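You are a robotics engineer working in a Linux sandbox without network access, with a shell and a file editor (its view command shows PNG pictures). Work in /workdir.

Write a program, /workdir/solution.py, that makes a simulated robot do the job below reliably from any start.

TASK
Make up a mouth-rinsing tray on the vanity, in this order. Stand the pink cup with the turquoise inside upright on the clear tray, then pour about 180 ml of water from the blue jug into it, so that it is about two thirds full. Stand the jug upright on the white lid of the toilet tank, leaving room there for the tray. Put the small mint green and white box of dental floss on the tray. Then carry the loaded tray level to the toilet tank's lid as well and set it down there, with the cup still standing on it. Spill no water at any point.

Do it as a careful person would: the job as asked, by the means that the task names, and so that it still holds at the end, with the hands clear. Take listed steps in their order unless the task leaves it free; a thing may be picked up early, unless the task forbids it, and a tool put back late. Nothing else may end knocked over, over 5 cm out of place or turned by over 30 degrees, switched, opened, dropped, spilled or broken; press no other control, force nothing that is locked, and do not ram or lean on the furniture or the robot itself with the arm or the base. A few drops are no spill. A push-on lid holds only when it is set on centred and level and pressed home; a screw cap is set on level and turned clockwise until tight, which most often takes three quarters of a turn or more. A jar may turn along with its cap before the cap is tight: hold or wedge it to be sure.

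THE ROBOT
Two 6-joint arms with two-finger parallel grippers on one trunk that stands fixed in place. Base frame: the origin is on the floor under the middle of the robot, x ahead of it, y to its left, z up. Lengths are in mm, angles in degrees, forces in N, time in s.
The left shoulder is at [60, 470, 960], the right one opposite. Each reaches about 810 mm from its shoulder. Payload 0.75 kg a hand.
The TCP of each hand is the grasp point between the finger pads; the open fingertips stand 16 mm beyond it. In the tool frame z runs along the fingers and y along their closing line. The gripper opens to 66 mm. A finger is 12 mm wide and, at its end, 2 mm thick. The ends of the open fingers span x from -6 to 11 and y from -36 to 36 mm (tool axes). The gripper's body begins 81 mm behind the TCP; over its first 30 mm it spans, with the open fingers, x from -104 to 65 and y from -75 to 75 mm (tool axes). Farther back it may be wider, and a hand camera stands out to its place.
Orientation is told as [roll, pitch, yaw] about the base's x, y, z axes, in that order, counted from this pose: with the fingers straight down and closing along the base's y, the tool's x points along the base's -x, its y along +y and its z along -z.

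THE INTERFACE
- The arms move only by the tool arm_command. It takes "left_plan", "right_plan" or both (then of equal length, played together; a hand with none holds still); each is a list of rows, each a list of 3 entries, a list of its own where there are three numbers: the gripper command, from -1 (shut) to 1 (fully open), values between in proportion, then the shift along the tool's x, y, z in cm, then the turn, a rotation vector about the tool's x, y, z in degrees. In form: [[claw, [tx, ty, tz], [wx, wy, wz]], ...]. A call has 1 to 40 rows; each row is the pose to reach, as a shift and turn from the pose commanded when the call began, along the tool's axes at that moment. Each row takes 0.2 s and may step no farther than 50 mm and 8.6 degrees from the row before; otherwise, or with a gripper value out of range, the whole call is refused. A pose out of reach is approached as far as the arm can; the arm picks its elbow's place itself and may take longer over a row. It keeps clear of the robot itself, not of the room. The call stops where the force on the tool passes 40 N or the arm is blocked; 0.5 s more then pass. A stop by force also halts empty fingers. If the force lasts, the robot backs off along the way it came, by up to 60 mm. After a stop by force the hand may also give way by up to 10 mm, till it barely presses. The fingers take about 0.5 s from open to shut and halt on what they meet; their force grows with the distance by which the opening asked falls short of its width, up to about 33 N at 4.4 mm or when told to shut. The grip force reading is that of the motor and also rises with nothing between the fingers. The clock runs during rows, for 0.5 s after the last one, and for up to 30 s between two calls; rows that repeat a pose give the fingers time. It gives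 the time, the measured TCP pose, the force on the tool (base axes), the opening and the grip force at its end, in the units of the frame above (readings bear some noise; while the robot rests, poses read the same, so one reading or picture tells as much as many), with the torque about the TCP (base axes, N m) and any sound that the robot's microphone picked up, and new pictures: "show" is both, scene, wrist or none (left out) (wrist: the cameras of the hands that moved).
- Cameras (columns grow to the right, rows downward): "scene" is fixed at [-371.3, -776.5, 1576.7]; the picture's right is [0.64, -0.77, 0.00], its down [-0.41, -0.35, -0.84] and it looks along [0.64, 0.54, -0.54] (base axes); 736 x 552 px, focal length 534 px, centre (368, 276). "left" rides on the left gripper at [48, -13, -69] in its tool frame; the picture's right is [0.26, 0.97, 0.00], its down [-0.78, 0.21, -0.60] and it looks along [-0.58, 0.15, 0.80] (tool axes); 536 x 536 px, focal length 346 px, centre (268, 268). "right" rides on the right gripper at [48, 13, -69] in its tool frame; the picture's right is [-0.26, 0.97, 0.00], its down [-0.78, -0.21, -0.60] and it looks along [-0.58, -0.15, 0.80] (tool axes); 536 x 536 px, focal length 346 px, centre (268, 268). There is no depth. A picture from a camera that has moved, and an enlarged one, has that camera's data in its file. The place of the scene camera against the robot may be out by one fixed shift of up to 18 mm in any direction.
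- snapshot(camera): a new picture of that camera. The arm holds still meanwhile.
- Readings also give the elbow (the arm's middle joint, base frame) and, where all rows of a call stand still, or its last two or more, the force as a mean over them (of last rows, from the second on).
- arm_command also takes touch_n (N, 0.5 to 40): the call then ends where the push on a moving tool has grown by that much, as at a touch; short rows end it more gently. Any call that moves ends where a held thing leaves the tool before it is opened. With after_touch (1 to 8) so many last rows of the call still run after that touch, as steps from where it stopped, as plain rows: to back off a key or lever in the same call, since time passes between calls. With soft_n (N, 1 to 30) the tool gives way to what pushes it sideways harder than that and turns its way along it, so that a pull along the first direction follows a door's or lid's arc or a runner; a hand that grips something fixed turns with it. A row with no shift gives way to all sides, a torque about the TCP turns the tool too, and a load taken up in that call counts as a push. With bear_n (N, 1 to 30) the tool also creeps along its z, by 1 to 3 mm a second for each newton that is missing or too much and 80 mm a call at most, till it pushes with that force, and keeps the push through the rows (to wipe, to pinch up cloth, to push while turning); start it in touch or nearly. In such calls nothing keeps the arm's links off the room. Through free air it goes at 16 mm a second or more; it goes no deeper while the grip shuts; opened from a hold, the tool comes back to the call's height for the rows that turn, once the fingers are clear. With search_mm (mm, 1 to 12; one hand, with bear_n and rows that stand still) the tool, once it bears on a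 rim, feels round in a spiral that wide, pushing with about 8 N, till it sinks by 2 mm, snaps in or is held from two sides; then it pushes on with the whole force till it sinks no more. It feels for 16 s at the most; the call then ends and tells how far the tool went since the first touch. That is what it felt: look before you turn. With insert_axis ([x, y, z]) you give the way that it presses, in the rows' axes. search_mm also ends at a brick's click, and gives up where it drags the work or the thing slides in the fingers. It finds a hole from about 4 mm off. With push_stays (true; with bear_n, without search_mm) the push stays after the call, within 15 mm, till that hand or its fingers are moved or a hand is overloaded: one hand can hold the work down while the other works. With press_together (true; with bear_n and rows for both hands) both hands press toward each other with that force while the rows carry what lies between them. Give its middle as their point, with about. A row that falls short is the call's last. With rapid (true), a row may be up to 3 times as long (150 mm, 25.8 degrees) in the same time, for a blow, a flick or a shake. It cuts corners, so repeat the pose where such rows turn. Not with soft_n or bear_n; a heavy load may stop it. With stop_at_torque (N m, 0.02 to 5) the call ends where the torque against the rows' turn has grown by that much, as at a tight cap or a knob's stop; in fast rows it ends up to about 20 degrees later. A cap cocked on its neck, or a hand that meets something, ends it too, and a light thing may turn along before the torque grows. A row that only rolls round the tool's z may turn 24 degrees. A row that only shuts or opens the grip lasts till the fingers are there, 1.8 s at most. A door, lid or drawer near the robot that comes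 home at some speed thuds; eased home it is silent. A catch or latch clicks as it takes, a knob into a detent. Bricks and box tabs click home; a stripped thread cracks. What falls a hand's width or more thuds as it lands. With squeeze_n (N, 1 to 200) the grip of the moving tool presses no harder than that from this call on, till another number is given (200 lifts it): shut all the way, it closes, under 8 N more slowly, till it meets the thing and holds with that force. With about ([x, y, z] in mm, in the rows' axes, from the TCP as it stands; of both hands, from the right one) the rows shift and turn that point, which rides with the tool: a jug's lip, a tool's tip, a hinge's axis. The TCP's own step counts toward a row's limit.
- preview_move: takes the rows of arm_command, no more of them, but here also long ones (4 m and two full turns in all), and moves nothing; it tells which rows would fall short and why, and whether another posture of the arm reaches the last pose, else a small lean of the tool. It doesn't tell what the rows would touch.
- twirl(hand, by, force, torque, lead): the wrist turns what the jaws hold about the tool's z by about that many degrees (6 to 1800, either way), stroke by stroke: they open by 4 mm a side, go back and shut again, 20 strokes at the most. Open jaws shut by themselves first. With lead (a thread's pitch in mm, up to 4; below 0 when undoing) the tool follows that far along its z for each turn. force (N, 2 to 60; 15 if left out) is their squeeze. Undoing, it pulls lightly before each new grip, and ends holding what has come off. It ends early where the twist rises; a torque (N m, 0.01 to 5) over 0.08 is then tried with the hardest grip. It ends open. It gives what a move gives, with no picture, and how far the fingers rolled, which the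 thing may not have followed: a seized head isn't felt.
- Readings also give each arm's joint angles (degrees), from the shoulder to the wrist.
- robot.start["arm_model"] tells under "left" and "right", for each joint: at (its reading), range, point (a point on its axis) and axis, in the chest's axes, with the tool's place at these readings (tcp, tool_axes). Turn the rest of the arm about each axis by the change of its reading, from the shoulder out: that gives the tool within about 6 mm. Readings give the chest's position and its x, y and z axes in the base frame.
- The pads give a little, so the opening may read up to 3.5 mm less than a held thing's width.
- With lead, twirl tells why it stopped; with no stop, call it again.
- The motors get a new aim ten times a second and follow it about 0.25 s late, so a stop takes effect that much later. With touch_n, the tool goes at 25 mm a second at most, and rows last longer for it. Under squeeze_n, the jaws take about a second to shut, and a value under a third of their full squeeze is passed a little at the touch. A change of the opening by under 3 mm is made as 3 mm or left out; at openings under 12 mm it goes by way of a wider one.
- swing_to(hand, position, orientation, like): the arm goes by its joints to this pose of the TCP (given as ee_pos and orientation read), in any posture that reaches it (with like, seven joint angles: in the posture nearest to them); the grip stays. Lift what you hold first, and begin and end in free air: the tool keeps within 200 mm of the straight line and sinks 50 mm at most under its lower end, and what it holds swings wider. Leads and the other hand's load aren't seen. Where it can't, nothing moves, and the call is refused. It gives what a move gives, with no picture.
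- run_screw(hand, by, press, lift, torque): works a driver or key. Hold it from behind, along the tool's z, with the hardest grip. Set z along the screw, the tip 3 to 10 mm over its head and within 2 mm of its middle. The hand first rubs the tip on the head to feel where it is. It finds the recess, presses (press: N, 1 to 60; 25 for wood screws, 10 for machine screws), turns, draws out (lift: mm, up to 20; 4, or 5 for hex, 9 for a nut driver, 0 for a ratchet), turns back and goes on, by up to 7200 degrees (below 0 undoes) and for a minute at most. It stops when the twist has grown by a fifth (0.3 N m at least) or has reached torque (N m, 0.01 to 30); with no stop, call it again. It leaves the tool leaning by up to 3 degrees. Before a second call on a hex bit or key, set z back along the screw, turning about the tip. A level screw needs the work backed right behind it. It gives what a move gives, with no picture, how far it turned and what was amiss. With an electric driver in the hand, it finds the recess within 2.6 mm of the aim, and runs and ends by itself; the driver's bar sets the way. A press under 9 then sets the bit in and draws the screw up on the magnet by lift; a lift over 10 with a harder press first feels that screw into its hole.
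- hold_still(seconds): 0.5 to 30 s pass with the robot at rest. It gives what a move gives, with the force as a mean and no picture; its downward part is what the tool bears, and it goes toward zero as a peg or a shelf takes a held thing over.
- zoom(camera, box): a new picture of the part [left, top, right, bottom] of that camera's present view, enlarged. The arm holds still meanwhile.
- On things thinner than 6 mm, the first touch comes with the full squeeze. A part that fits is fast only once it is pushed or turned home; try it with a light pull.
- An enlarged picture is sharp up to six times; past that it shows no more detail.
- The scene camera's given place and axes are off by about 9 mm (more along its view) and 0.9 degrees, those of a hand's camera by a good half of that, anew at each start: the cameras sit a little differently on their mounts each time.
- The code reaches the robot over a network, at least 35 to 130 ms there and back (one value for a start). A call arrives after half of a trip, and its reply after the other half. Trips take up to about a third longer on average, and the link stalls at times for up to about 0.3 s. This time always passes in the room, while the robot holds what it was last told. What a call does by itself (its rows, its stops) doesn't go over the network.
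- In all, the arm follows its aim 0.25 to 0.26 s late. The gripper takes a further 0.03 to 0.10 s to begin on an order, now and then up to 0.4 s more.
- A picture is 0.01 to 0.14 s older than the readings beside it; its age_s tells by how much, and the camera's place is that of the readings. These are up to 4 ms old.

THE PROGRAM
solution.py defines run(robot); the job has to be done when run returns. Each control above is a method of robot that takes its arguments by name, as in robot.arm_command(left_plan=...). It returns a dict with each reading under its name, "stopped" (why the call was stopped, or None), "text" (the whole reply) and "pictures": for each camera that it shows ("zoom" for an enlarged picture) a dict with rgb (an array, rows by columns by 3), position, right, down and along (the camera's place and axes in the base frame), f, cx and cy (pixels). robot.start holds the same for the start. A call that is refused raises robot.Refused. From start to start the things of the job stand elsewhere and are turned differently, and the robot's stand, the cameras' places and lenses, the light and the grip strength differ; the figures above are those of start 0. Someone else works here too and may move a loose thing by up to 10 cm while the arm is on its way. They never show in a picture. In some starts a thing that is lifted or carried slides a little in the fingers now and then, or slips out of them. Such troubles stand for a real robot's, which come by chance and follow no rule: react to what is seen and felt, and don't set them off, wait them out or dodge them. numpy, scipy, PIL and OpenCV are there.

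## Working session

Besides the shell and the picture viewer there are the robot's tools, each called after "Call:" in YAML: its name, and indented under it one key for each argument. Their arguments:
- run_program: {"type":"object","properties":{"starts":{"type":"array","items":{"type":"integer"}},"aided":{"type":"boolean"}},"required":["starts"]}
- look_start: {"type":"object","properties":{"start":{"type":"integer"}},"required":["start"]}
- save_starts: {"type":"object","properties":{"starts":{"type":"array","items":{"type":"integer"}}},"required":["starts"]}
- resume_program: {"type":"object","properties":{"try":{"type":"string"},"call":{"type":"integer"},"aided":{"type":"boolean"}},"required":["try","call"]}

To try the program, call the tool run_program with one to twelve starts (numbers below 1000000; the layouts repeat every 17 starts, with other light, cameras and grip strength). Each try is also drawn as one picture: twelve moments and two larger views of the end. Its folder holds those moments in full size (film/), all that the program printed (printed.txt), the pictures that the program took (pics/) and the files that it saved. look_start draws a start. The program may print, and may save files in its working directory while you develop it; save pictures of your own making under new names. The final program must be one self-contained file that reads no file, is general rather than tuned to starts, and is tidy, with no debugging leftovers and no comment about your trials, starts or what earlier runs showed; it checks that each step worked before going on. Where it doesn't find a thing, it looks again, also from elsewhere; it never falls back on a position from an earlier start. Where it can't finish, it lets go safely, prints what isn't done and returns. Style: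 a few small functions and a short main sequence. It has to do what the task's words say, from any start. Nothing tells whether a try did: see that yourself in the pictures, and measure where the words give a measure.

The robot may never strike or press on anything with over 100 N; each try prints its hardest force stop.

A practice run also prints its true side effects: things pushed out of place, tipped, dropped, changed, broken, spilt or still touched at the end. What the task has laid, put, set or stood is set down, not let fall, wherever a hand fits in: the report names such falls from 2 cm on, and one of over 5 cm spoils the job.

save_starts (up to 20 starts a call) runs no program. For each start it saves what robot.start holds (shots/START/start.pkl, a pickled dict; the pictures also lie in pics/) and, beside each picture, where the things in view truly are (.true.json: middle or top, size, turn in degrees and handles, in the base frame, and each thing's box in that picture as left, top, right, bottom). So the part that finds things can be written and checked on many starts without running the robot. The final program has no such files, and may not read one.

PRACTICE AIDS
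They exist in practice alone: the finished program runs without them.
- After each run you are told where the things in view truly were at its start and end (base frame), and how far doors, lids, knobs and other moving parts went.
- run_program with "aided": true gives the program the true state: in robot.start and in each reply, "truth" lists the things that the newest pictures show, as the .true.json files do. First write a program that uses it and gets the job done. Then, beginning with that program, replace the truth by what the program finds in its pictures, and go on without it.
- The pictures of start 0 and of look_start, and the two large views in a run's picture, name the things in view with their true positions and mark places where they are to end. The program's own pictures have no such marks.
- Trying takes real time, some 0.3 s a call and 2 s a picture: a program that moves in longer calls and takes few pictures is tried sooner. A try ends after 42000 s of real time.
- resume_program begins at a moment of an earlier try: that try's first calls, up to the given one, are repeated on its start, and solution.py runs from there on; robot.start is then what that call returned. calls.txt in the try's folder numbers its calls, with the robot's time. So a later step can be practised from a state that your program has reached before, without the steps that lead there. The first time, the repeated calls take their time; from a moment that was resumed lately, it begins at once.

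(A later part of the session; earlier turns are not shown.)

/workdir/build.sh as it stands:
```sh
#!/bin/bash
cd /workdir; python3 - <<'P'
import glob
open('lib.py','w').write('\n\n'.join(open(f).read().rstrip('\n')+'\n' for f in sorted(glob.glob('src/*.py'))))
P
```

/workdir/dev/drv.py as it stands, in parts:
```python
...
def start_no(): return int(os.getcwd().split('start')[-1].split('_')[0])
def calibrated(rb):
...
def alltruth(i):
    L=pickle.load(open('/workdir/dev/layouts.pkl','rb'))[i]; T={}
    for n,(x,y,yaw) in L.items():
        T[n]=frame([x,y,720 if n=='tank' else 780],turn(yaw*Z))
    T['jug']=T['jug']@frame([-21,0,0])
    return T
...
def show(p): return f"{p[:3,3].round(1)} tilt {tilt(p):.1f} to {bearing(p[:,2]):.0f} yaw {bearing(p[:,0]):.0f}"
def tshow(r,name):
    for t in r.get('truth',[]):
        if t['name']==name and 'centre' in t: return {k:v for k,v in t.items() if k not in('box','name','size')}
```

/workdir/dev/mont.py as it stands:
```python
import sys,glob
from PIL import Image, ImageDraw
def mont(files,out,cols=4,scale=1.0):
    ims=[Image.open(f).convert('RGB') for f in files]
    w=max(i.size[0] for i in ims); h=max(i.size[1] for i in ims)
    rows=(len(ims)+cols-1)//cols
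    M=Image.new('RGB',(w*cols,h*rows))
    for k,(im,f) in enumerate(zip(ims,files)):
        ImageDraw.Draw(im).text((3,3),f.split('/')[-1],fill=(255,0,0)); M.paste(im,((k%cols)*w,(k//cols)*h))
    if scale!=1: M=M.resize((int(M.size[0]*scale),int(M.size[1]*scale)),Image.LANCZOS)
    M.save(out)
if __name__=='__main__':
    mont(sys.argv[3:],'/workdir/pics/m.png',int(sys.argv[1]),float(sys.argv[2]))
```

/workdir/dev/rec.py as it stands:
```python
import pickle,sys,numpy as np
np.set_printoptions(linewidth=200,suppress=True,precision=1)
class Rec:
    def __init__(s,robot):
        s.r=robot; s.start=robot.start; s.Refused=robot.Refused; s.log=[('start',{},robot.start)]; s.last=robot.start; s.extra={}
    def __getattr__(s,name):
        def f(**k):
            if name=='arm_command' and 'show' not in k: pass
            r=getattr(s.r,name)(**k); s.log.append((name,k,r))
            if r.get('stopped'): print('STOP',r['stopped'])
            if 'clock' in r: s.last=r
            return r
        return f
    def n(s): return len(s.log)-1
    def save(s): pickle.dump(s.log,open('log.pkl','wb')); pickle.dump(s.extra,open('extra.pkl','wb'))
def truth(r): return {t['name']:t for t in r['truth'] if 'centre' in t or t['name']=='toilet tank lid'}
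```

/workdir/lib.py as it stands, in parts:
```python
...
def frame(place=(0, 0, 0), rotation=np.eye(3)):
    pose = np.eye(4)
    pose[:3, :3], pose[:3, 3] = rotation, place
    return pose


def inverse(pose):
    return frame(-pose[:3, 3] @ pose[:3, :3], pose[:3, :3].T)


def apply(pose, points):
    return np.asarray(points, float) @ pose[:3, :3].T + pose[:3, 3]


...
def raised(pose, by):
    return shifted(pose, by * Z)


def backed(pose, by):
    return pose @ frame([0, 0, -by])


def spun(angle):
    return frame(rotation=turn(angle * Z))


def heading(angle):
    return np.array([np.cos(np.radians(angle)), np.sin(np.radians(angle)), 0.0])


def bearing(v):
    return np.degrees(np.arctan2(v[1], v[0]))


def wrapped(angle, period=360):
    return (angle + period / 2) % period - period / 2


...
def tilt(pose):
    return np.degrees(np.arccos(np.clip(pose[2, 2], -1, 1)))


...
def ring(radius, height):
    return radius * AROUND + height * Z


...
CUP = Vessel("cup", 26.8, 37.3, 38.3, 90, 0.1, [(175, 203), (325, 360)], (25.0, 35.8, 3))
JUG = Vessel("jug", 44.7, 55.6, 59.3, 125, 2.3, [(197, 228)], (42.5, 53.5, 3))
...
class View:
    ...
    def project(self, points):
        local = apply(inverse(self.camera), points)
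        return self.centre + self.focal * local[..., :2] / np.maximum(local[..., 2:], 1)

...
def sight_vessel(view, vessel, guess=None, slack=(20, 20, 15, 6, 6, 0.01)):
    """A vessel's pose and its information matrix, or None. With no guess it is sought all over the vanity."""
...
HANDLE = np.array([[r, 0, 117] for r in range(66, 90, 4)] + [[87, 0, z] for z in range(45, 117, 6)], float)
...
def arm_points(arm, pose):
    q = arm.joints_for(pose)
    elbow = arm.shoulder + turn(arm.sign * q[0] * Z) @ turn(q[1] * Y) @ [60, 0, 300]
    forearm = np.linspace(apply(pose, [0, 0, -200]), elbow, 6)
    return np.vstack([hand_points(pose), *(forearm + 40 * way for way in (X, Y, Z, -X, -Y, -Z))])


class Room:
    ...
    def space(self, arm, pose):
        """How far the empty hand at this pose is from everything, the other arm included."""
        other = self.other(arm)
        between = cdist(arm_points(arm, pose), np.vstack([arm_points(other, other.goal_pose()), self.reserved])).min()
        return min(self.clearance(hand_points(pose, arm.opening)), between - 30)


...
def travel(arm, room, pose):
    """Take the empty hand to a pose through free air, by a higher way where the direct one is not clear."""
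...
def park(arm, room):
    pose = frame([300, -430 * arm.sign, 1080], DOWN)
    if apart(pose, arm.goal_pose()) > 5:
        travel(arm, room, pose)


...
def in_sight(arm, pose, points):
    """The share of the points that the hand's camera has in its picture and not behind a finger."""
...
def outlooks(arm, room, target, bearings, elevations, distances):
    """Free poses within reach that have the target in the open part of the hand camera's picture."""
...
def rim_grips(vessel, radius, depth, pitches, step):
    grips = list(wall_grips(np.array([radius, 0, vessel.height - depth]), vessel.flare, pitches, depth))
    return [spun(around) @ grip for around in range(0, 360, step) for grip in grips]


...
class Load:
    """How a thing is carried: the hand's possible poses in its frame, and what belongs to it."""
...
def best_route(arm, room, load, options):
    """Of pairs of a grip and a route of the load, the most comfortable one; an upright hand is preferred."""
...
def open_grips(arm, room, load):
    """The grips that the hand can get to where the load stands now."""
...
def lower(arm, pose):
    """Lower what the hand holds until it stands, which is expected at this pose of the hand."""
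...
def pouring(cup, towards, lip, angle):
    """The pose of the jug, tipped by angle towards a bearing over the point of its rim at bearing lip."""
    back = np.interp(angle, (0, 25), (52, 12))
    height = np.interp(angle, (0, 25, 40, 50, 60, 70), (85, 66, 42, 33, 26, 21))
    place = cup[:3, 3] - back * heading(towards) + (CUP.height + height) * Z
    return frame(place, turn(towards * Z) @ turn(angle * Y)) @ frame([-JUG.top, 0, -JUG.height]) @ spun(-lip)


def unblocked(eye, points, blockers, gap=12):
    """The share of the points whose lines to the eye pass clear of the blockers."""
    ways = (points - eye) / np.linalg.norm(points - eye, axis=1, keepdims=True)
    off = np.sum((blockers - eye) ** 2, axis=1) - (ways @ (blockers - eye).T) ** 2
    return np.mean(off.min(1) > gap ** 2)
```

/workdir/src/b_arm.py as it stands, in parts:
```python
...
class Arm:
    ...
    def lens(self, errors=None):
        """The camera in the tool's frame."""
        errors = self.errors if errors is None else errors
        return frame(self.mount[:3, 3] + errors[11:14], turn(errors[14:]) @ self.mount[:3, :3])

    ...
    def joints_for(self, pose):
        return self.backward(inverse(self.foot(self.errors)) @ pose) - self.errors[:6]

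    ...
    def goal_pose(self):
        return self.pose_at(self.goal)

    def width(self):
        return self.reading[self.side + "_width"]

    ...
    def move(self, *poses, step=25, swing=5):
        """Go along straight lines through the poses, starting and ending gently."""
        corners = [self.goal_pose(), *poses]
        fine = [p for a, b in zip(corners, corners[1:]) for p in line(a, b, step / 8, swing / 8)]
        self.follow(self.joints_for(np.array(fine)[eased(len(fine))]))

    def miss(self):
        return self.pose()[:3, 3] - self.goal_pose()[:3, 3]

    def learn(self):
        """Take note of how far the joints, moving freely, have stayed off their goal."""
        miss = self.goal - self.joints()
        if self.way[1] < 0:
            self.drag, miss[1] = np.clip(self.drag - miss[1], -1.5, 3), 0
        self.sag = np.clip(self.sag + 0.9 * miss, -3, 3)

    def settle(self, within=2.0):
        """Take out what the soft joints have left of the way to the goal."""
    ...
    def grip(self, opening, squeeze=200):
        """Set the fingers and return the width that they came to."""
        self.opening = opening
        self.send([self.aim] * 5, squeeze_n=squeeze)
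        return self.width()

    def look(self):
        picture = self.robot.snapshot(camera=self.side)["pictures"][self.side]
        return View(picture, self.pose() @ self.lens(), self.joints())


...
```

View /workdir/start0/pics/000_scene.png

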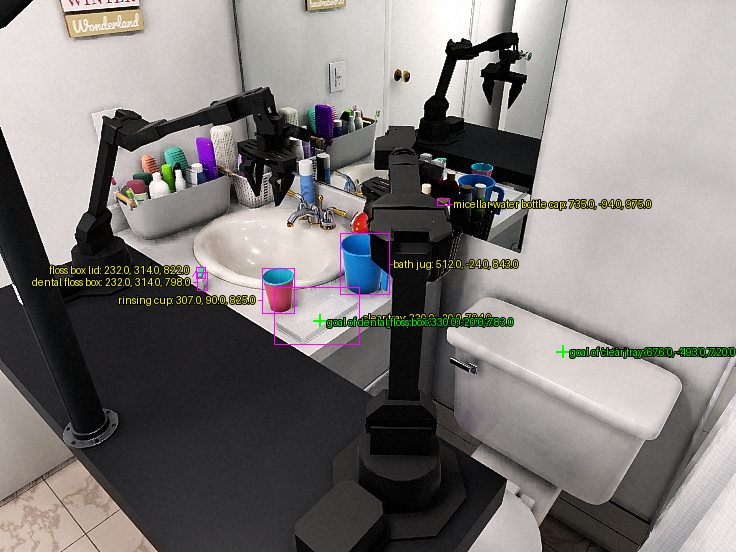

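```bash
cd /workdir && ./build.sh && cat > solution.py <<'E'
import sys
sys.path[:0]=['/workdir','/workdir/dev']
from drv import *
def vpts(v): return np.vstack([ring(r,z)[::6] for r,z in zip(np.linspace(v.foot,v.rim,4),np.linspace(0,v.height,4))])
C=Load('cup',rim_grips(CUP,35,6,(0,15,-15),20),26,20,vpts(CUP))
J=Load('jug',rim_grips(JUG,50,14,[s*p for p in range(25,46,5) for s in(1,-1)],10),32,200,np.vstack([vpts(JUG),HANDLE[::3]+[8,0,0]]),('handle',))
def run(robot):
    rb=Rec(robot)
    try: body(rb)
    finally: rb.save()
def body(rb):
    left,right,room=calibrated(rb)
    T=alltruth(start_no()%17); room.at['handle']=room.at['jug']; room.at['tank']=room.at['room']=frame(T['tank'][:3,3])
    park(right,room)
    cup=room.at['cup']; tray=room.at['tray']
    spot=frame(apply(tray,[0,0,4]))
    g,route=best_route(left,room,C,[(g,[cup,raised(cup,50),raised(spot@spun(a),50),spot@spun(a)]) for g in open_grips(left,room,C) for a in range(0,360,30)])
    spot=route[-1]
    travel(left,room,backed(cup@g,55)); left.learn()
    cup=frame(sight_vessel(left.look(),CUP,cup,(20,20,1,.1,.1,.01))[0][:3,3],cup[:3,:3])
    left.grip(26); left.move(backed(cup@g,25),step=12); left.learn(); left.move(cup@g,step=8); left.settle()
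    print('cup width',left.grip(0,20)); left.move(raised(cup@g,50),step=12); left.move(raised(spot@g,50)); lower(left,spot@g)
    left.grip(26); left.move(backed(left.goal_pose(),55),step=12); left.grip(66)
    cup=room.at['cup']=frame(sight_vessel(left.look(),CUP,spot,(20,20,1,.1,.1,.01))[0][:3,3])
    park(left,room)
    jug=room.at['jug']
    G=list(open_grips(right,room,J))
    tips={L:np.array([pouring(cup,L,0,a) for a in(0,25,45,60,76)]) for L in range(-180,180,15)}
    def options():
        for g in G:
            for off in (0,-20,20):
                lip=bearing(g[:3,3])+180+off
                if abs(wrapped(lip))<45: continue
                back=spun(-lip)
                for L,P in tips.items():
                    P=P@back
                    for rise in (50,115):
                        yield g,[jug,raised(jug,rise),raised(P[0],780+rise-P[0][2,3]),*P]
    g,route=best_route(right,room,J,list(options()))
    L=bearing(route[-1][:,2]); lip=L-bearing(route[3][:,0])
    print('plan',180-tilt(g),L,lip,bearing(g[:3,3]),[right.joints_for(p@g).round().tolist() for p in route])
    travel(right,room,backed(jug@g,65)); right.learn()
    s=sight_vessel(right.look(),JUG,jug,(20,20,1,.1,.1,.01)); print(rb.n(),'jug seen',s and show(s[0]),show(jug))
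    if s: jug=frame(s[0][:3,3],jug[:3,:3])
    right.grip(34); right.move(backed(jug@g,25),step=12); right.learn(); right.move(jug@g,step=8); right.settle(); right.look()
    print('width',right.grip(0),tshow(rb.last,'bath jug'))
    right.move(raised(jug@g,route[1][2,3]-780),step=8); print('miss',right.miss(),right.width()); right.learn(); right.look()
    del room.at['jug'],room.at['handle']
    right.move(route[2]@g,route[3]@g,step=15,swing=3); right.learn()
    P=[pouring(cup,L,lip,a) for a in(0,12,25,45,65,80)]
    sweep=[np.vstack([arm_points(right,p@g),apply(p,np.vstack([ring(58,125),ring(52,80),ring(48,40),ring(45,0)])[::2])]) for p in P]
    room.reserved=np.vstack(sweep)
    def merit(pose):
        eye=(pose@left.lens())[:3,3]; b=bearing(eye-cup[:3,3])
        wall=apply(cup,[33*heading(b+180+d)+z*Z for d in range(-75,76,15) for z in (45,68)])
        return unblocked(eye,wall,np.vstack(sweep[3:5]))+in_sight(left,pose,apply(cup,ring(38,90)))+0.5*in_sight(left,pose,apply(P[3],np.vstack(JUG.parts)[::6]))+min(room.space(left,pose),60)/200+(eye[2]-cup[2,3]-90)/np.linalg.norm(eye-cup[:3,3]-90*Z)
    poses=list(outlooks(left,room,cup[:3,3]+90*Z,range(0,360,15),(45,50,55),(240,300)))
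    pose=max(poses,key=merit); print('watch',len(poses),merit(pose),bearing((pose@left.lens())[:3,3]-cup[:3,3]))
    travel(left,room,pose); room.reserved=np.zeros((0,3))
    v=left.look(); s=sight_vessel(v,CUP,cup,(20,20,3,.1,.1,.01)); print(rb.n(),'cup',s and show(s[0]),show(cup)); cup=frame(s[0][:3,3]); rb.extra['cup']=cup
    last=0
    for a in [0,12,25,35,40,44,46,48,50,52,54,56,58,60,62,64,66,68]:
        right.move(*[pouring(cup,L,lip,b)@g for b in np.linspace(last,a,int((a-last)/4)+2)[1:]],step=12,swing=2); last=a
        right.learn(); rb.hold_still(seconds=1)
        v=left.look(); exp=right.pose()@inverse(g); s=sight_vessel(v,JUG,exp)
        print(a,rb.n(),'w',right.width(),'miss',right.miss(),'F',right.reading['right_ft_force'],'| exp',show(exp),'| seen',s and show(s[0]),tshow(rb.log[-1][2],'bath jug'),tshow(rb.log[-1][2],'rinsing cup') if a>60 else '')
        px=v.project(apply(cup,[0,0,75])); z=rb.zoom(camera='left',box=[int(px[0]-65),int(px[1]-65),int(px[0]+65),int(px[1]+65)])
        if s and a in(0,25,40): g=inverse(s[0])@right.pose()
    right.move(*[pouring(cup,L,lip,b)@g for b in np.linspace(last,0,18)[1:]],step=20,swing=4); left.look(); right.look()
E
```

```text
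(no output)
```

Call:
run_program:
  starts: [2]
  aided: true

```text
start 2: the program ran to its end; ended at 147 s after 109 calls; force stops 0; side effects: spilled 30 ml or g; bath jug is still touched; something was spilt; picture: runs/010_start2/film.png
truly, at the start (base frame, mm): rinsing cup middle [271.0, 169.0, 825.0], turned 48.0 degrees; clear tray top [290.0, -47.0, 783.0], turned -168.0 degrees; bath jug middle [519.0, -13.0, 843.0], turned 77.0 degrees; toilet tank lid top [676.0, -493.0, 720.0], turned -90.0 degrees; dental floss box middle [263.0, 295.0, 798.0], turned 135.0 degrees; clear tray middle [290.0, -47.0, 794.0], turned -168.0 degrees; floss box lid middle [263.0, 295.0, 822.0], turned to -0.0 degrees (shut 0.0, open 140.0); nail remover bottle cap middle [656.0, -19.0, 906.0], turned -90.0 degrees; serum bottle cap middle [687.0, -21.0, 947.0], turned -90.0 degrees
truly, at the end (base frame, mm): rinsing cup middle [292.0, -55.0, 829.0], turned 34.0 degrees; clear tray top [290.0, -47.0, 783.0], turned -168.0 degrees; bath jug middle [358.0, -128.0, 901.0], turned 67.0 degrees; toilet tank lid top [676.0, -493.0, 720.0], turned -90.0 degrees; dental floss box middle [263.0, 295.0, 798.0], turned 135.0 degrees; clear tray middle [290.0, -47.0, 794.0], turned -168.0 degrees; floss box lid middle [263.0, 295.0, 822.0], turned to -0.0 degrees (shut 0.0, open 140.0); argan oil bottle cap middle [666.0, -108.0, 941.0], turned -90.0 degrees; argan oil bottle middle [666.0, -108.0, 872.0], turned -90.0 degrees; tea tree oil bottle cap middle [670.0, -64.0, 924.0], turned -90.0 degrees; nail remover bottle cap middle [656.0, -19.0, 906.0], turned -90.0 degrees; aloe gel bottle cap middle [702.0, -119.0, 967.0], turned -90.0 degrees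; tea tree oil bottle middle [670.0, -64.0, 856.0], turned -90.0 degrees; aloe gel bottle middle [702.0, -119.0, 880.0], turned -90.0 degrees; nail remover bottle middle [656.0, -19.0, 847.0], turned -90.0 degrees; serum bottle cap middle [687.0, -21.0, 947.0], turned -90.0 degrees
truly, parts that move: floss box lid turns from 0 (shut) to 140 (open) degrees: -0 at the start, -0 to -0 on the way, -0 at the end; basin stopper slides from 0 (shut) to 10 (open) mm: 0 at the start, 0 to 0 on the way, 0 at the end; basin cold tap turns from 0 (shut) to 80 (open) degrees: 0 at the start, 0 to 0 on the way, 0 at the end; body mist can button slides from 0 (shut) to 3 (open) mm: -0 at the start, -0 to -0 on the way, -0 at the end
 ] tilt 51.4 to 117 yaw 57 {'centre': [353.0, -123.0, 906.0], 'yaw': 53.0, 'tilt': 52, 'foot_top_z': [797.0, 1015.0]} 
54 77 w 3.6 miss [-0.2  0.2 -0.6] F [-3.9, -19.2, -5.1] | exp [ 365.1 -178.6  875.7] tilt 53.9 to 120 yaw 57 | seen [ 364.1 -175.2  877.9] tilt 53.3 to 117 yaw 56 {'centre': [352.0, -122.0, 906.0], 'yaw': 52.0, 'tilt': 54, 'foot_top_z': [796.0, 1015.0]} 
56 81 w 3.6 miss [ 0.3 -0.4  0.1] F [-3.7, -19.1, -4.0] | exp [ 366.  -180.1  879.7] tilt 55.9 to 120 yaw 56 | seen [ 364.9 -176.2  881.9] tilt 55.2 to 117 yaw 55 {'centre': [352.0, -122.0, 908.0], 'yaw': 51.0, 'tilt': 55, 'foot_top_z': [798.0, 1017.0]} 
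58 85 w 3.6 miss [0.4 0.3 0.2] F [-2.2, -14.5, -2.4] | exp [ 366.7 -179.9  883.1] tilt 57.9 to 120 yaw 55 | seen [ 365.9 -176.2  885.7] tilt 57.2 to 118 yaw 54 {'centre': [353.0, -121.0, 909.0], 'yaw': 50.0, 'tilt': 57, 'foot_top_z': [800.0, 1018.0]} 
60 89 w 3.6 miss [-0.2 -0.9 -0.5] F [-3.4, -20.1, -2.8] | exp [ 366.1 -182.4  886.1] tilt 60.2 to 120 yaw 53 | seen [ 365.1 -178.2  889.1] tilt 59.6 to 117 yaw 52 {'centre': [351.0, -123.0, 910.0], 'yaw': 49.0, 'tilt': 60, 'foot_top_z': [801.0, 1019.0]} 
62 93 w 3.6 miss [ 0.3 -0.1  1.3] F [-3.4, -17.7, -2.4] | exp [ 366.8 -181.2  891.2] tilt 61.8 to 120 yaw 52 | seen [ 365.9 -177.3  893.9] tilt 61.1 to 118 yaw 51 {'centre': [352.0, -121.0, 913.0], 'yaw': 48.0, 'tilt': 61, 'foot_top_z': [805.0, 1022.0]} {'centre': [292.0, -55.0, 829.0], 'yaw': 34.0, 'tilt': 0, 'foot_top_z': [784.0, 874.0]}
64 97 w 3.6 miss [0.  1.1 0.1] F [-2.0, -20.0, -1.8] | exp [ 366.6 -181.2  894.4] tilt 64.3 to 120 yaw 50 | seen [ 365.8 -177.   897.4] tilt 63.5 to 117 yaw 49 {'centre': [352.0, -120.0, 914.0], 'yaw': 46.0, 'tilt': 64, 'foot_top_z': [806.0, 1022.0]} {'centre': [292.0, -55.0, 829.0], 'yaw': 34.0, 'tilt': 0, 'foot_top_z': [784.0, 874.0]}
66 101 w 3.6 miss [0.2 0.9 0. ] F [-1.5, -11.8, -1.0] | exp [ 367.2 -180.1  897.4] tilt 65.8 to 120 yaw 50 | seen [ 366.1 -175.7  900.7] tilt 65.0 to 118 yaw 49 {'centre': [351.0, -119.0, 915.0], 'yaw': 45.0, 'tilt': 65, 'foot_top_z': [808.0, 1023.0]} {'centre': [292.0, -55.0, 829.0], 'yaw': 34.0, 'tilt': 0, 'foot_top_z': [784.0, 874.0]}
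68 105 w 3.6 miss [ 0.4 -1.3  0.1] F [-2.5, -19.0, -0.3] | exp [ 366.7 -183.4  901.8] tilt 68.2 to 120 yaw 48 | seen [ 365.5 -178.6  905.1] tilt 67.3 to 118 yaw 47 {'centre': [351.0, -121.0, 917.0], 'yaw': 44.0, 'tilt': 68, 'foot_top_z': [811.0, 1024.0]} {'centre': [292.0, -55.0, 829.0], 'yaw': 34.0, 'tilt': 0, 'foot_top_z': [784.0, 874.0]}
```

```bash
cd /workdir && cut -c1-330 runs/010_start2/printed.txt; ls runs/010_start2/pics/*.png | tr '\n' ' '
```

```text
cup width 2.2
plan 25.491022786727314 119.99999999999999 49.00716153075402 -150.99283846924598 [[42.0, 39.0, 67.0, -10.0, 50.0, -152.0], [42.0, 37.0, 62.0, -10.0, 57.0, -153.0], [49.0, -0.0, 118.0, -20.0, 41.0, -131.0], [49.0, -1.0, 117.0, -19.0, 42.0, -132.0], [67.0, 9.0, 104.0, -43.0, 67.0, -114.0], [74.0, 19.0, 97.0, -55.0, 83.0, -113.0], 
24 jug seen [516.1 -30.4 780.7] tilt 0.0 to 149 yaw 77 [514.3 -33.5 780. ] tilt 0.0 to 0 yaw 77
width 4.3 {'centre': [520.0, -11.0, 843.0], 'yaw': 76.0, 'tilt': 0, 'foot_top_z': [780.0, 906.0]}
miss [ -1.4  -1.6 -14.7] 4.3
watch 173 3.5071067811865473 75.0
34 cup [292.3 -52.8 784.7] tilt 0.0 to -178 yaw 0 [292.2 -52.9 785. ] tilt 0.0 to 0 yaw 0
0 37 w 4.3 miss [0.9 1.9 6.5] F [7.2, 7.8, -1.1] | exp [ 348.2 -143.1  841.6] tilt 0.8 to -140 yaw 71 | seen [ 347.4 -140.7  840.5] tilt 1.7 to -111 yaw 71 {'centre': [353.0, -125.0, 904.0], 'yaw': 70.0, 'tilt': 1, 'foot_top_z': [840.0, 968.0]} 
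12 41 w 4.3 miss [-1.3 -4.4 -6.7] F [-6.8, -14.6, -7.3] | exp [ 345.8 -156.4  832.9] tilt 12.1 to 115 yaw 70 | seen [ 344.7 -154.7  833.2] tilt 12.4 to 114 yaw 70 {'centre': [347.0, -126.0, 893.0], 'yaw': 69.0, 'tilt': 12, 'foot_top_z': [812.0, 974.0]} 
25 45 w 4.3 miss [-1.8  0.9 -2.8] F [-5.3, -15.5, -6.7] | exp [ 347.1 -151.8  848. ] tilt 24.8 to 119 yaw 68 | seen [ 346.3 -148.3  848.5] tilt 25.1 to 118 yaw 68 {'centre': [342.0, -111.0, 901.0], 'yaw': 67.0, 'tilt': 25, 'foot_top_z': [806.0, 996.0]} 
35 49 w 4.0 miss [-0.7  0.3 -0.5] F [-3.6, -15.2, -6.2] | exp [ 355.7 -164.2  853.6] tilt 34.8 to 120 yaw 65 | seen [ 355.7 -156.2  853.6] tilt 31.6 to 122 yaw 67 {'centre': [347.0, -116.0, 902.0], 'yaw': 64.0, 'tilt': 32, 'foot_top_z': [802.0, 1002.0]} 
40 53 w 3.6 miss [-0.2  0.5  0.1] F [-3.2, -13.5, -4.3] | exp [ 359.4 -168.9  856.7] tilt 39.8 to 120 yaw 64 | seen [ 361.1 -158.8  855.2] tilt 35.5 to 128 yaw 67 {'centre': [349.0, -116.0, 902.0], 'yaw': 62.0, 'tilt': 36, 'foot_top_z': [800.0, 1004.0]} 
44 57 w 3.6 miss [ 0.4 -0.1 -1.6] F [-4.2, -17.3, -4.4] | exp [ 362.1 -172.9  860.1] tilt 43.9 to 120 yaw 62 | seen [ 361.  -170.7  862.1] tilt 43.7 to 116 yaw 61 {'centre': [352.0, -122.0, 900.0], 'yaw': 57.0, 'tilt': 44, 'foot_top_z': [792.0, 1007.0]} 
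46 61 w 3.6 miss [-0.2 -0.3  0.2] F [-3.9, -17.5, -5.4] | exp [ 361.9 -174.8  864.5] tilt 45.8 to 120 yaw 61 | seen [ 360.8 -171.9  866.4] tilt 45.5 to 116 yaw 60 {'centre': [351.0, -122.0, 902.0], 'yaw': 56.0, 'tilt': 46, 'foot_top_z': [794.0, 1010.0]} 
48 65 w 3.6 miss [ 0.3 -0.3  0.2] F [-2.2, -16.0, -3.5] | exp [ 363.8 -175.4  867.2] tilt 47.7 to 120 yaw 60 | seen [ 362.3 -172.5  868.9] tilt 47.3 to 117 yaw 59 {'centre': [352.0, -122.0, 903.0], 'yaw': 55.0, 'tilt': 48, 'foot_top_z': [794.0, 1012.0]} 
50 69 w 3.6 miss [-0.5  0.8 -0.7] F [-3.6, -18.9, -5.0] | exp [ 363.1 -177.4  869.5] tilt 50.4 to 119 yaw 59 | seen [ 361.9 -174.3  871.5] tilt 49.9 to 116 yaw 58 {'centre': [351.0, -122.0, 903.0], 'yaw': 54.0, 'tilt': 50, 'foot_top_z': [793.0, 1012.0]} 
52 73 w 3.6 miss [ 0.5 -0.4  1. ] F [-4.2, -18.8, -4.9] | exp [ 365.3 -178.5  874.2] tilt 52.0 to 120 yaw 58 | seen [ 364.2 -175.3  876. ] tilt 51.4 to 117 yaw 57 {'centre': [353.0, -123.0, 906.0], 'yaw': 53.0, 'tilt': 52, 'foot_top_z': [797.0, 1015.0]} 
54 77 w 3.6 miss [-0.2  0.2 -0.6] F [-3.9, -19.2, -5.1] | exp [ 365.1 -178.6  875.7] tilt 53.9 to 120 yaw 57 | seen [ 364.1 -175.2  877.9] tilt 53.3 to 117 yaw 56 {'centre': [352.0, -122.0, 906.0], 'yaw': 52.0, 'tilt': 54, 'foot_top_z': [796.0, 1015.0]} 
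56 81 w 3.6 miss [ 0.3 -0.4  0.1] F [-3.7, -19.1, -4.0] | exp [ 366.  -180.1  879.7] tilt 55.9 to 120 yaw 56 | seen [ 364.9 -176.2  881.9] tilt 55.2 to 117 yaw 55 {'centre': [352.0, -122.0, 908.0], 'yaw': 51.0, 'tilt': 55, 'foot_top_z': [798.0, 1017.0]} 
58 85 w 3.6 miss [0.4 0.3 0.2] F [-2.2, -14.5, -2.4] | exp [ 366.7 -179.9  883.1] tilt 57.9 to 120 yaw 55 | seen [ 365.9 -176.2  885.7] tilt 57.2 to 118 yaw 54 {'centre': [353.0, -121.0, 909.0], 'yaw': 50.0, 'tilt': 57, 'foot_top_z': [800.0, 1018.0]} 
60 89 w 3.6 miss [-0.2 -0.9 -0.5] F [-3.4, -20.1, -2.8] | exp [ 366.1 -182.4  886.1] tilt 60.2 to 120 yaw 53 | seen [ 365.1 -178.2  889.1] tilt 59.6 to 117 yaw 52 {'centre': [351.0, -123.0, 910.0], 'yaw': 49.0, 'tilt': 60, 'foot_top_z': [801.0, 1019.0]} 
62 93 w 3.6 miss [ 0.3 -0.1  1.3] F [-3.4, -17.7, -2.4] | exp [ 366.8 -181.2  891.2] tilt 61.8 to 120 yaw 52 | seen [ 365.9 -177.3  893.9] tilt 61.1 to 118 yaw 51 {'centre': [352.0, -121.0, 913.0], 'yaw': 48.0, 'tilt': 61, 'foot_top_z': [805.0, 1022.0]} {'centre': [292.0, -55.0, 829.0], 'yaw': 34.0, 'tilt': 0, 'foot_top_z': [784
64 97 w 3.6 miss [0.  1.1 0.1] F [-2.0, -20.0, -1.8] | exp [ 366.6 -181.2  894.4] tilt 64.3 to 120 yaw 50 | seen [ 365.8 -177.   897.4] tilt 63.5 to 117 yaw 49 {'centre': [352.0, -120.0, 914.0], 'yaw': 46.0, 'tilt': 64, 'foot_top_z': [806.0, 1022.0]} {'centre': [292.0, -55.0, 829.0], 'yaw': 34.0, 'tilt': 0, 'foot_top_z': [784.0,
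66 101 w 3.6 miss [0.2 0.9 0. ] F [-1.5, -11.8, -1.0] | exp [ 367.2 -180.1  897.4] tilt 65.8 to 120 yaw 50 | seen [ 366.1 -175.7  900.7] tilt 65.0 to 118 yaw 49 {'centre': [351.0, -119.0, 915.0], 'yaw': 45.0, 'tilt': 65, 'foot_top_z': [808.0, 1023.0]} {'centre': [292.0, -55.0, 829.0], 'yaw': 34.0, 'tilt': 0, 'foot_top_z': [784.0
68 105 w 3.6 miss [ 0.4 -1.3  0.1] F [-2.5, -19.0, -0.3] | exp [ 366.7 -183.4  901.8] tilt 68.2 to 120 yaw 48 | seen [ 365.5 -178.6  905.1] tilt 67.3 to 118 yaw 47 {'centre': [351.0, -121.0, 917.0], 'yaw': 44.0, 'tilt': 68, 'foot_top_z': [811.0, 1024.0]} {'centre': [292.0, -55.0, 829.0], 'yaw': 34.0, 'tilt': 0, 'foot_top_z': [78
runs/010_start2/pics/000_left.png runs/010_start2/pics/000_right.png runs/010_start2/pics/000_scene.png runs/010_start2/pics/004_left.png runs/010_start2/pics/027_left.png runs/010_start2/pics/032_right.png runs/010_start2/pics/037_right.png runs/010_start2/pics/040_right.png runs/010_start2/pics/045_left.png runs/010_start2/pics/048_left.png runs/010_start2/pics/049_zoom.png runs/010_start2/pics/053_left.png runs/010_start2/pics/054_zoom.png runs/010_start2/pics/058_left.png runs/010_start2/pics/059_zoom.png runs/010_start2/pics/062_left.png runs/010_start2/pics/063_zoom.png runs/010_start2/pics/067_left.png runs/010_start2/pics/068_zoom.png runs/010_start2/pics/072_left.png runs/010_start2/pics/073_zoom.png runs/010_start2/pics/076_left.png runs/010_start2/pics/077_zoom.png runs/010_start2/pics/081_left.png runs/010_start2/pics/082_zoom.png runs/010_start2/pics/085_left.png runs/010_start2/pics/086_zoom.png runs/010_start2/pics/090_left.png runs/010_start2/pics/091_zoom.png runs/010_start2/pics/094_left.png runs/010_start2/pics/095_zoom.png runs/010_start2/pics/099_left.png runs/010_start2/pics/100_zoom.png runs/010_start2/pics/103_left.png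 runs/010_start2/pics/104_zoom.png runs/010_start2/pics/108_left.png runs/010_start2/pics/109_zoom.png runs/010_start2/pics/112_left.png runs/010_start2/pics/113_zoom.png runs/010_start2/pics/116_left.png runs/010_start2/pics/117_zoom.png runs/010_start2/pics/121_left.png runs/010_start2/pics/122_zoom.png runs/010_start2/pics/125_left.png runs/010_start2/pics/126_zoom.png runs/010_start2/pics/129_left.png runs/010_start2/pics/130_right.png 
```

View /workdir/runs/010_start2/film.png

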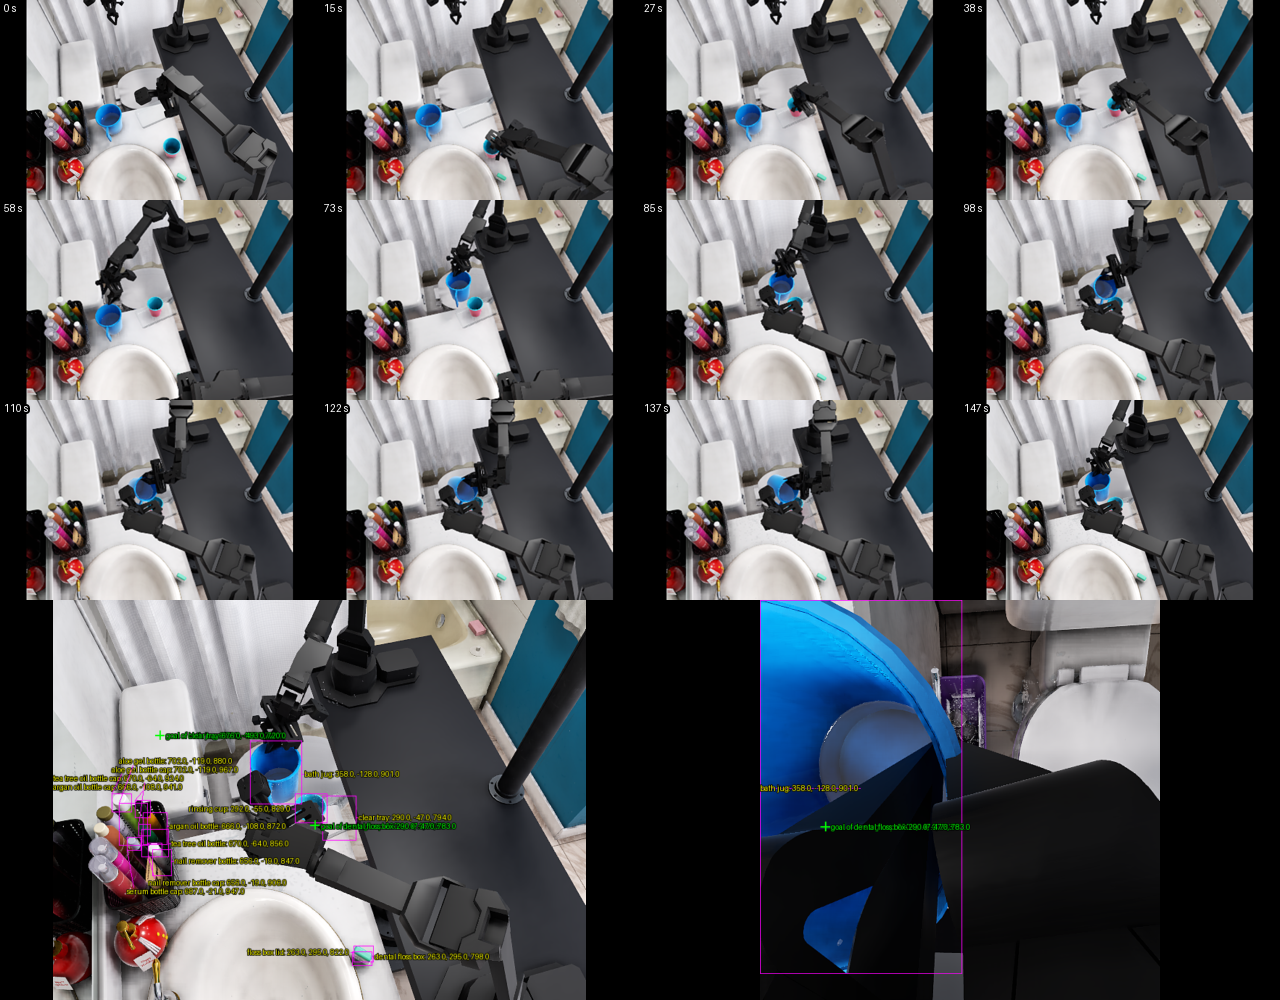

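```bash
cd /workdir && python3 dev/mont.py 6 0.45 runs/010_start2/pics/*zoom.png && cp pics/m.png pics/m1.png && python3 dev/mont.py 4 0.7 runs/010_start2/pics/{048,058,067,076,085,103,125,129}_left.png; python3 -c "
from PIL import Image; print(Image.open('/workdir/runs/010_start2/pics/049_zoom.png').size)"; cat runs/010_start2/pics/049_zoom.json
```

```text
(536, 536)
{"position": [347.3, 162.9, 1095.2], "right": [0.7966, 0.3078, -0.5203], "down": [0.6039, -0.4409, 0.6639], "along": [-0.0251, -0.8431, -0.5371], "f": 1427.3, "cx": 235.0, "cy": 738.0, "age_s": 0.044}
```

View /workdir/pics/m1.png

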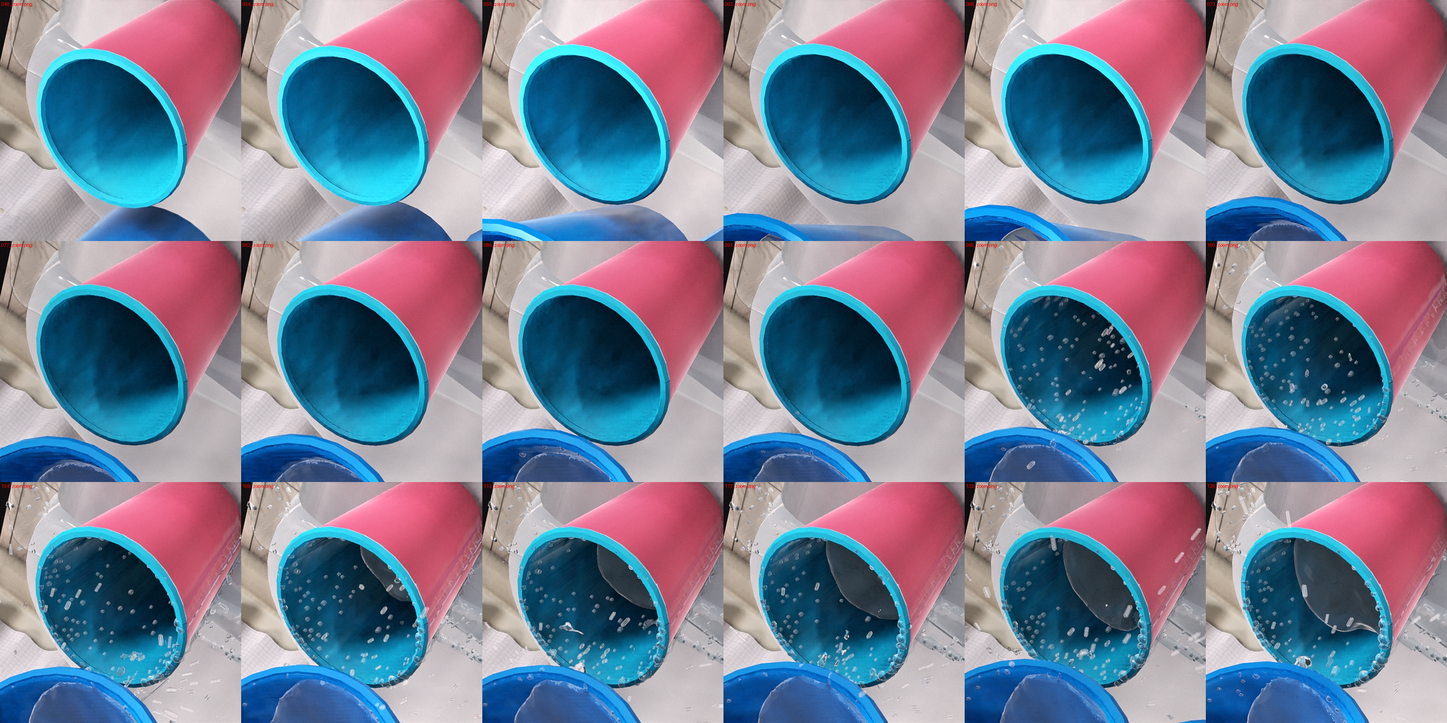

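View /workdir/pics/m.png

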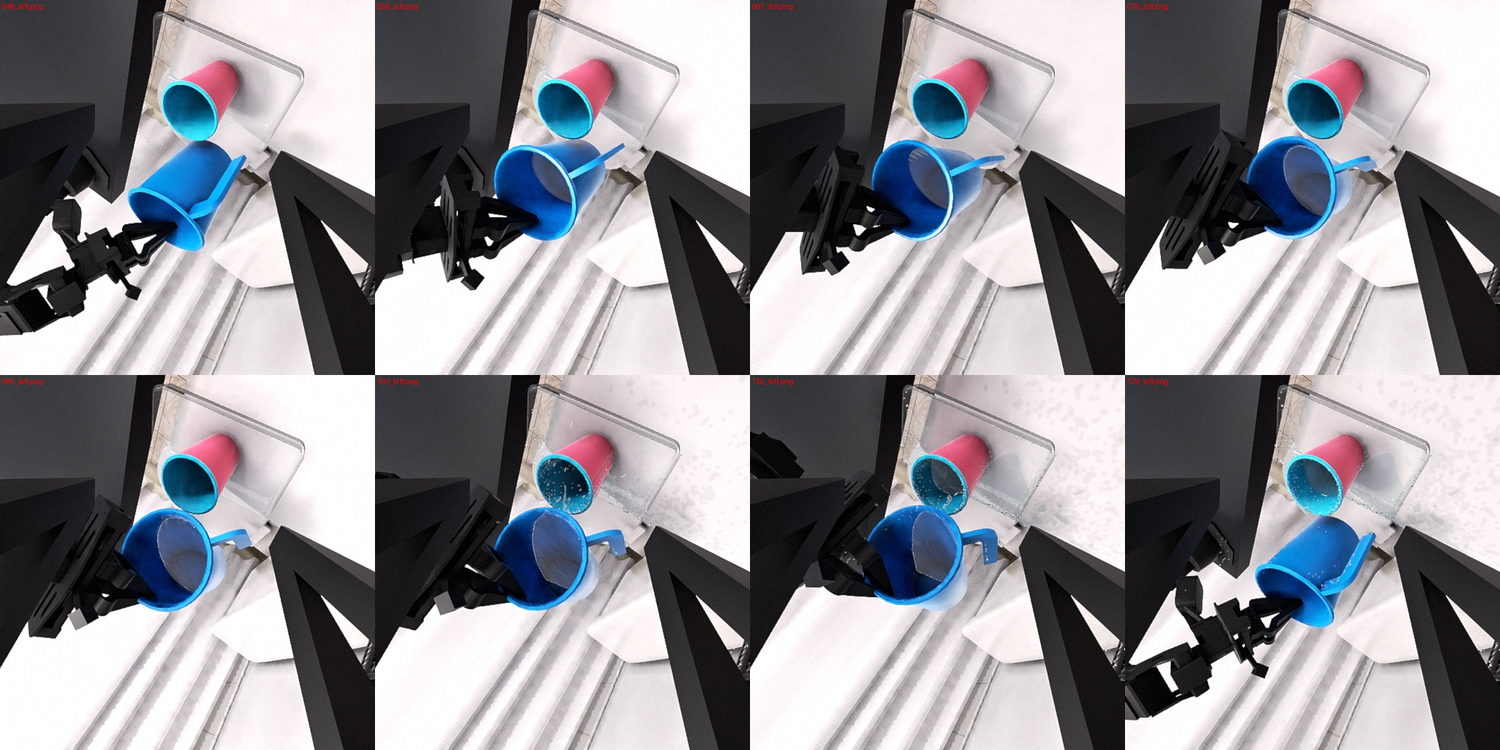

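```bash
cd /workdir && python3 dev/mont.py 3 1 runs/010_start2/pics/{091,095,100,109,117,126}_zoom.png && cp pics/m.png pics/m1.png; ls runs/010_start2/film; python3 - <<'E'
from PIL import Image
ims=[Image.open(f'/workdir/runs/010_start2/pics/{n}_left.png').crop((130,60,460,390)).resize((660,660),Image.LANCZOS) for n in ('094','099','112','125')]
M=Image.new('RGB',(1320,1320))
for k,i in enumerate(ims): M.paste(i,(660*(k%2),660*(k//2)))
M.save('/workdir/pics/m.png')
E
```

```text
00_0s.png
01_15s.png
02_27s.png
03_38s.png
04_58s.png
05_73s.png
06_85s.png
07_98s.png
08_110s.png
09_122s.png
10_137s.png
11_147s.png
```

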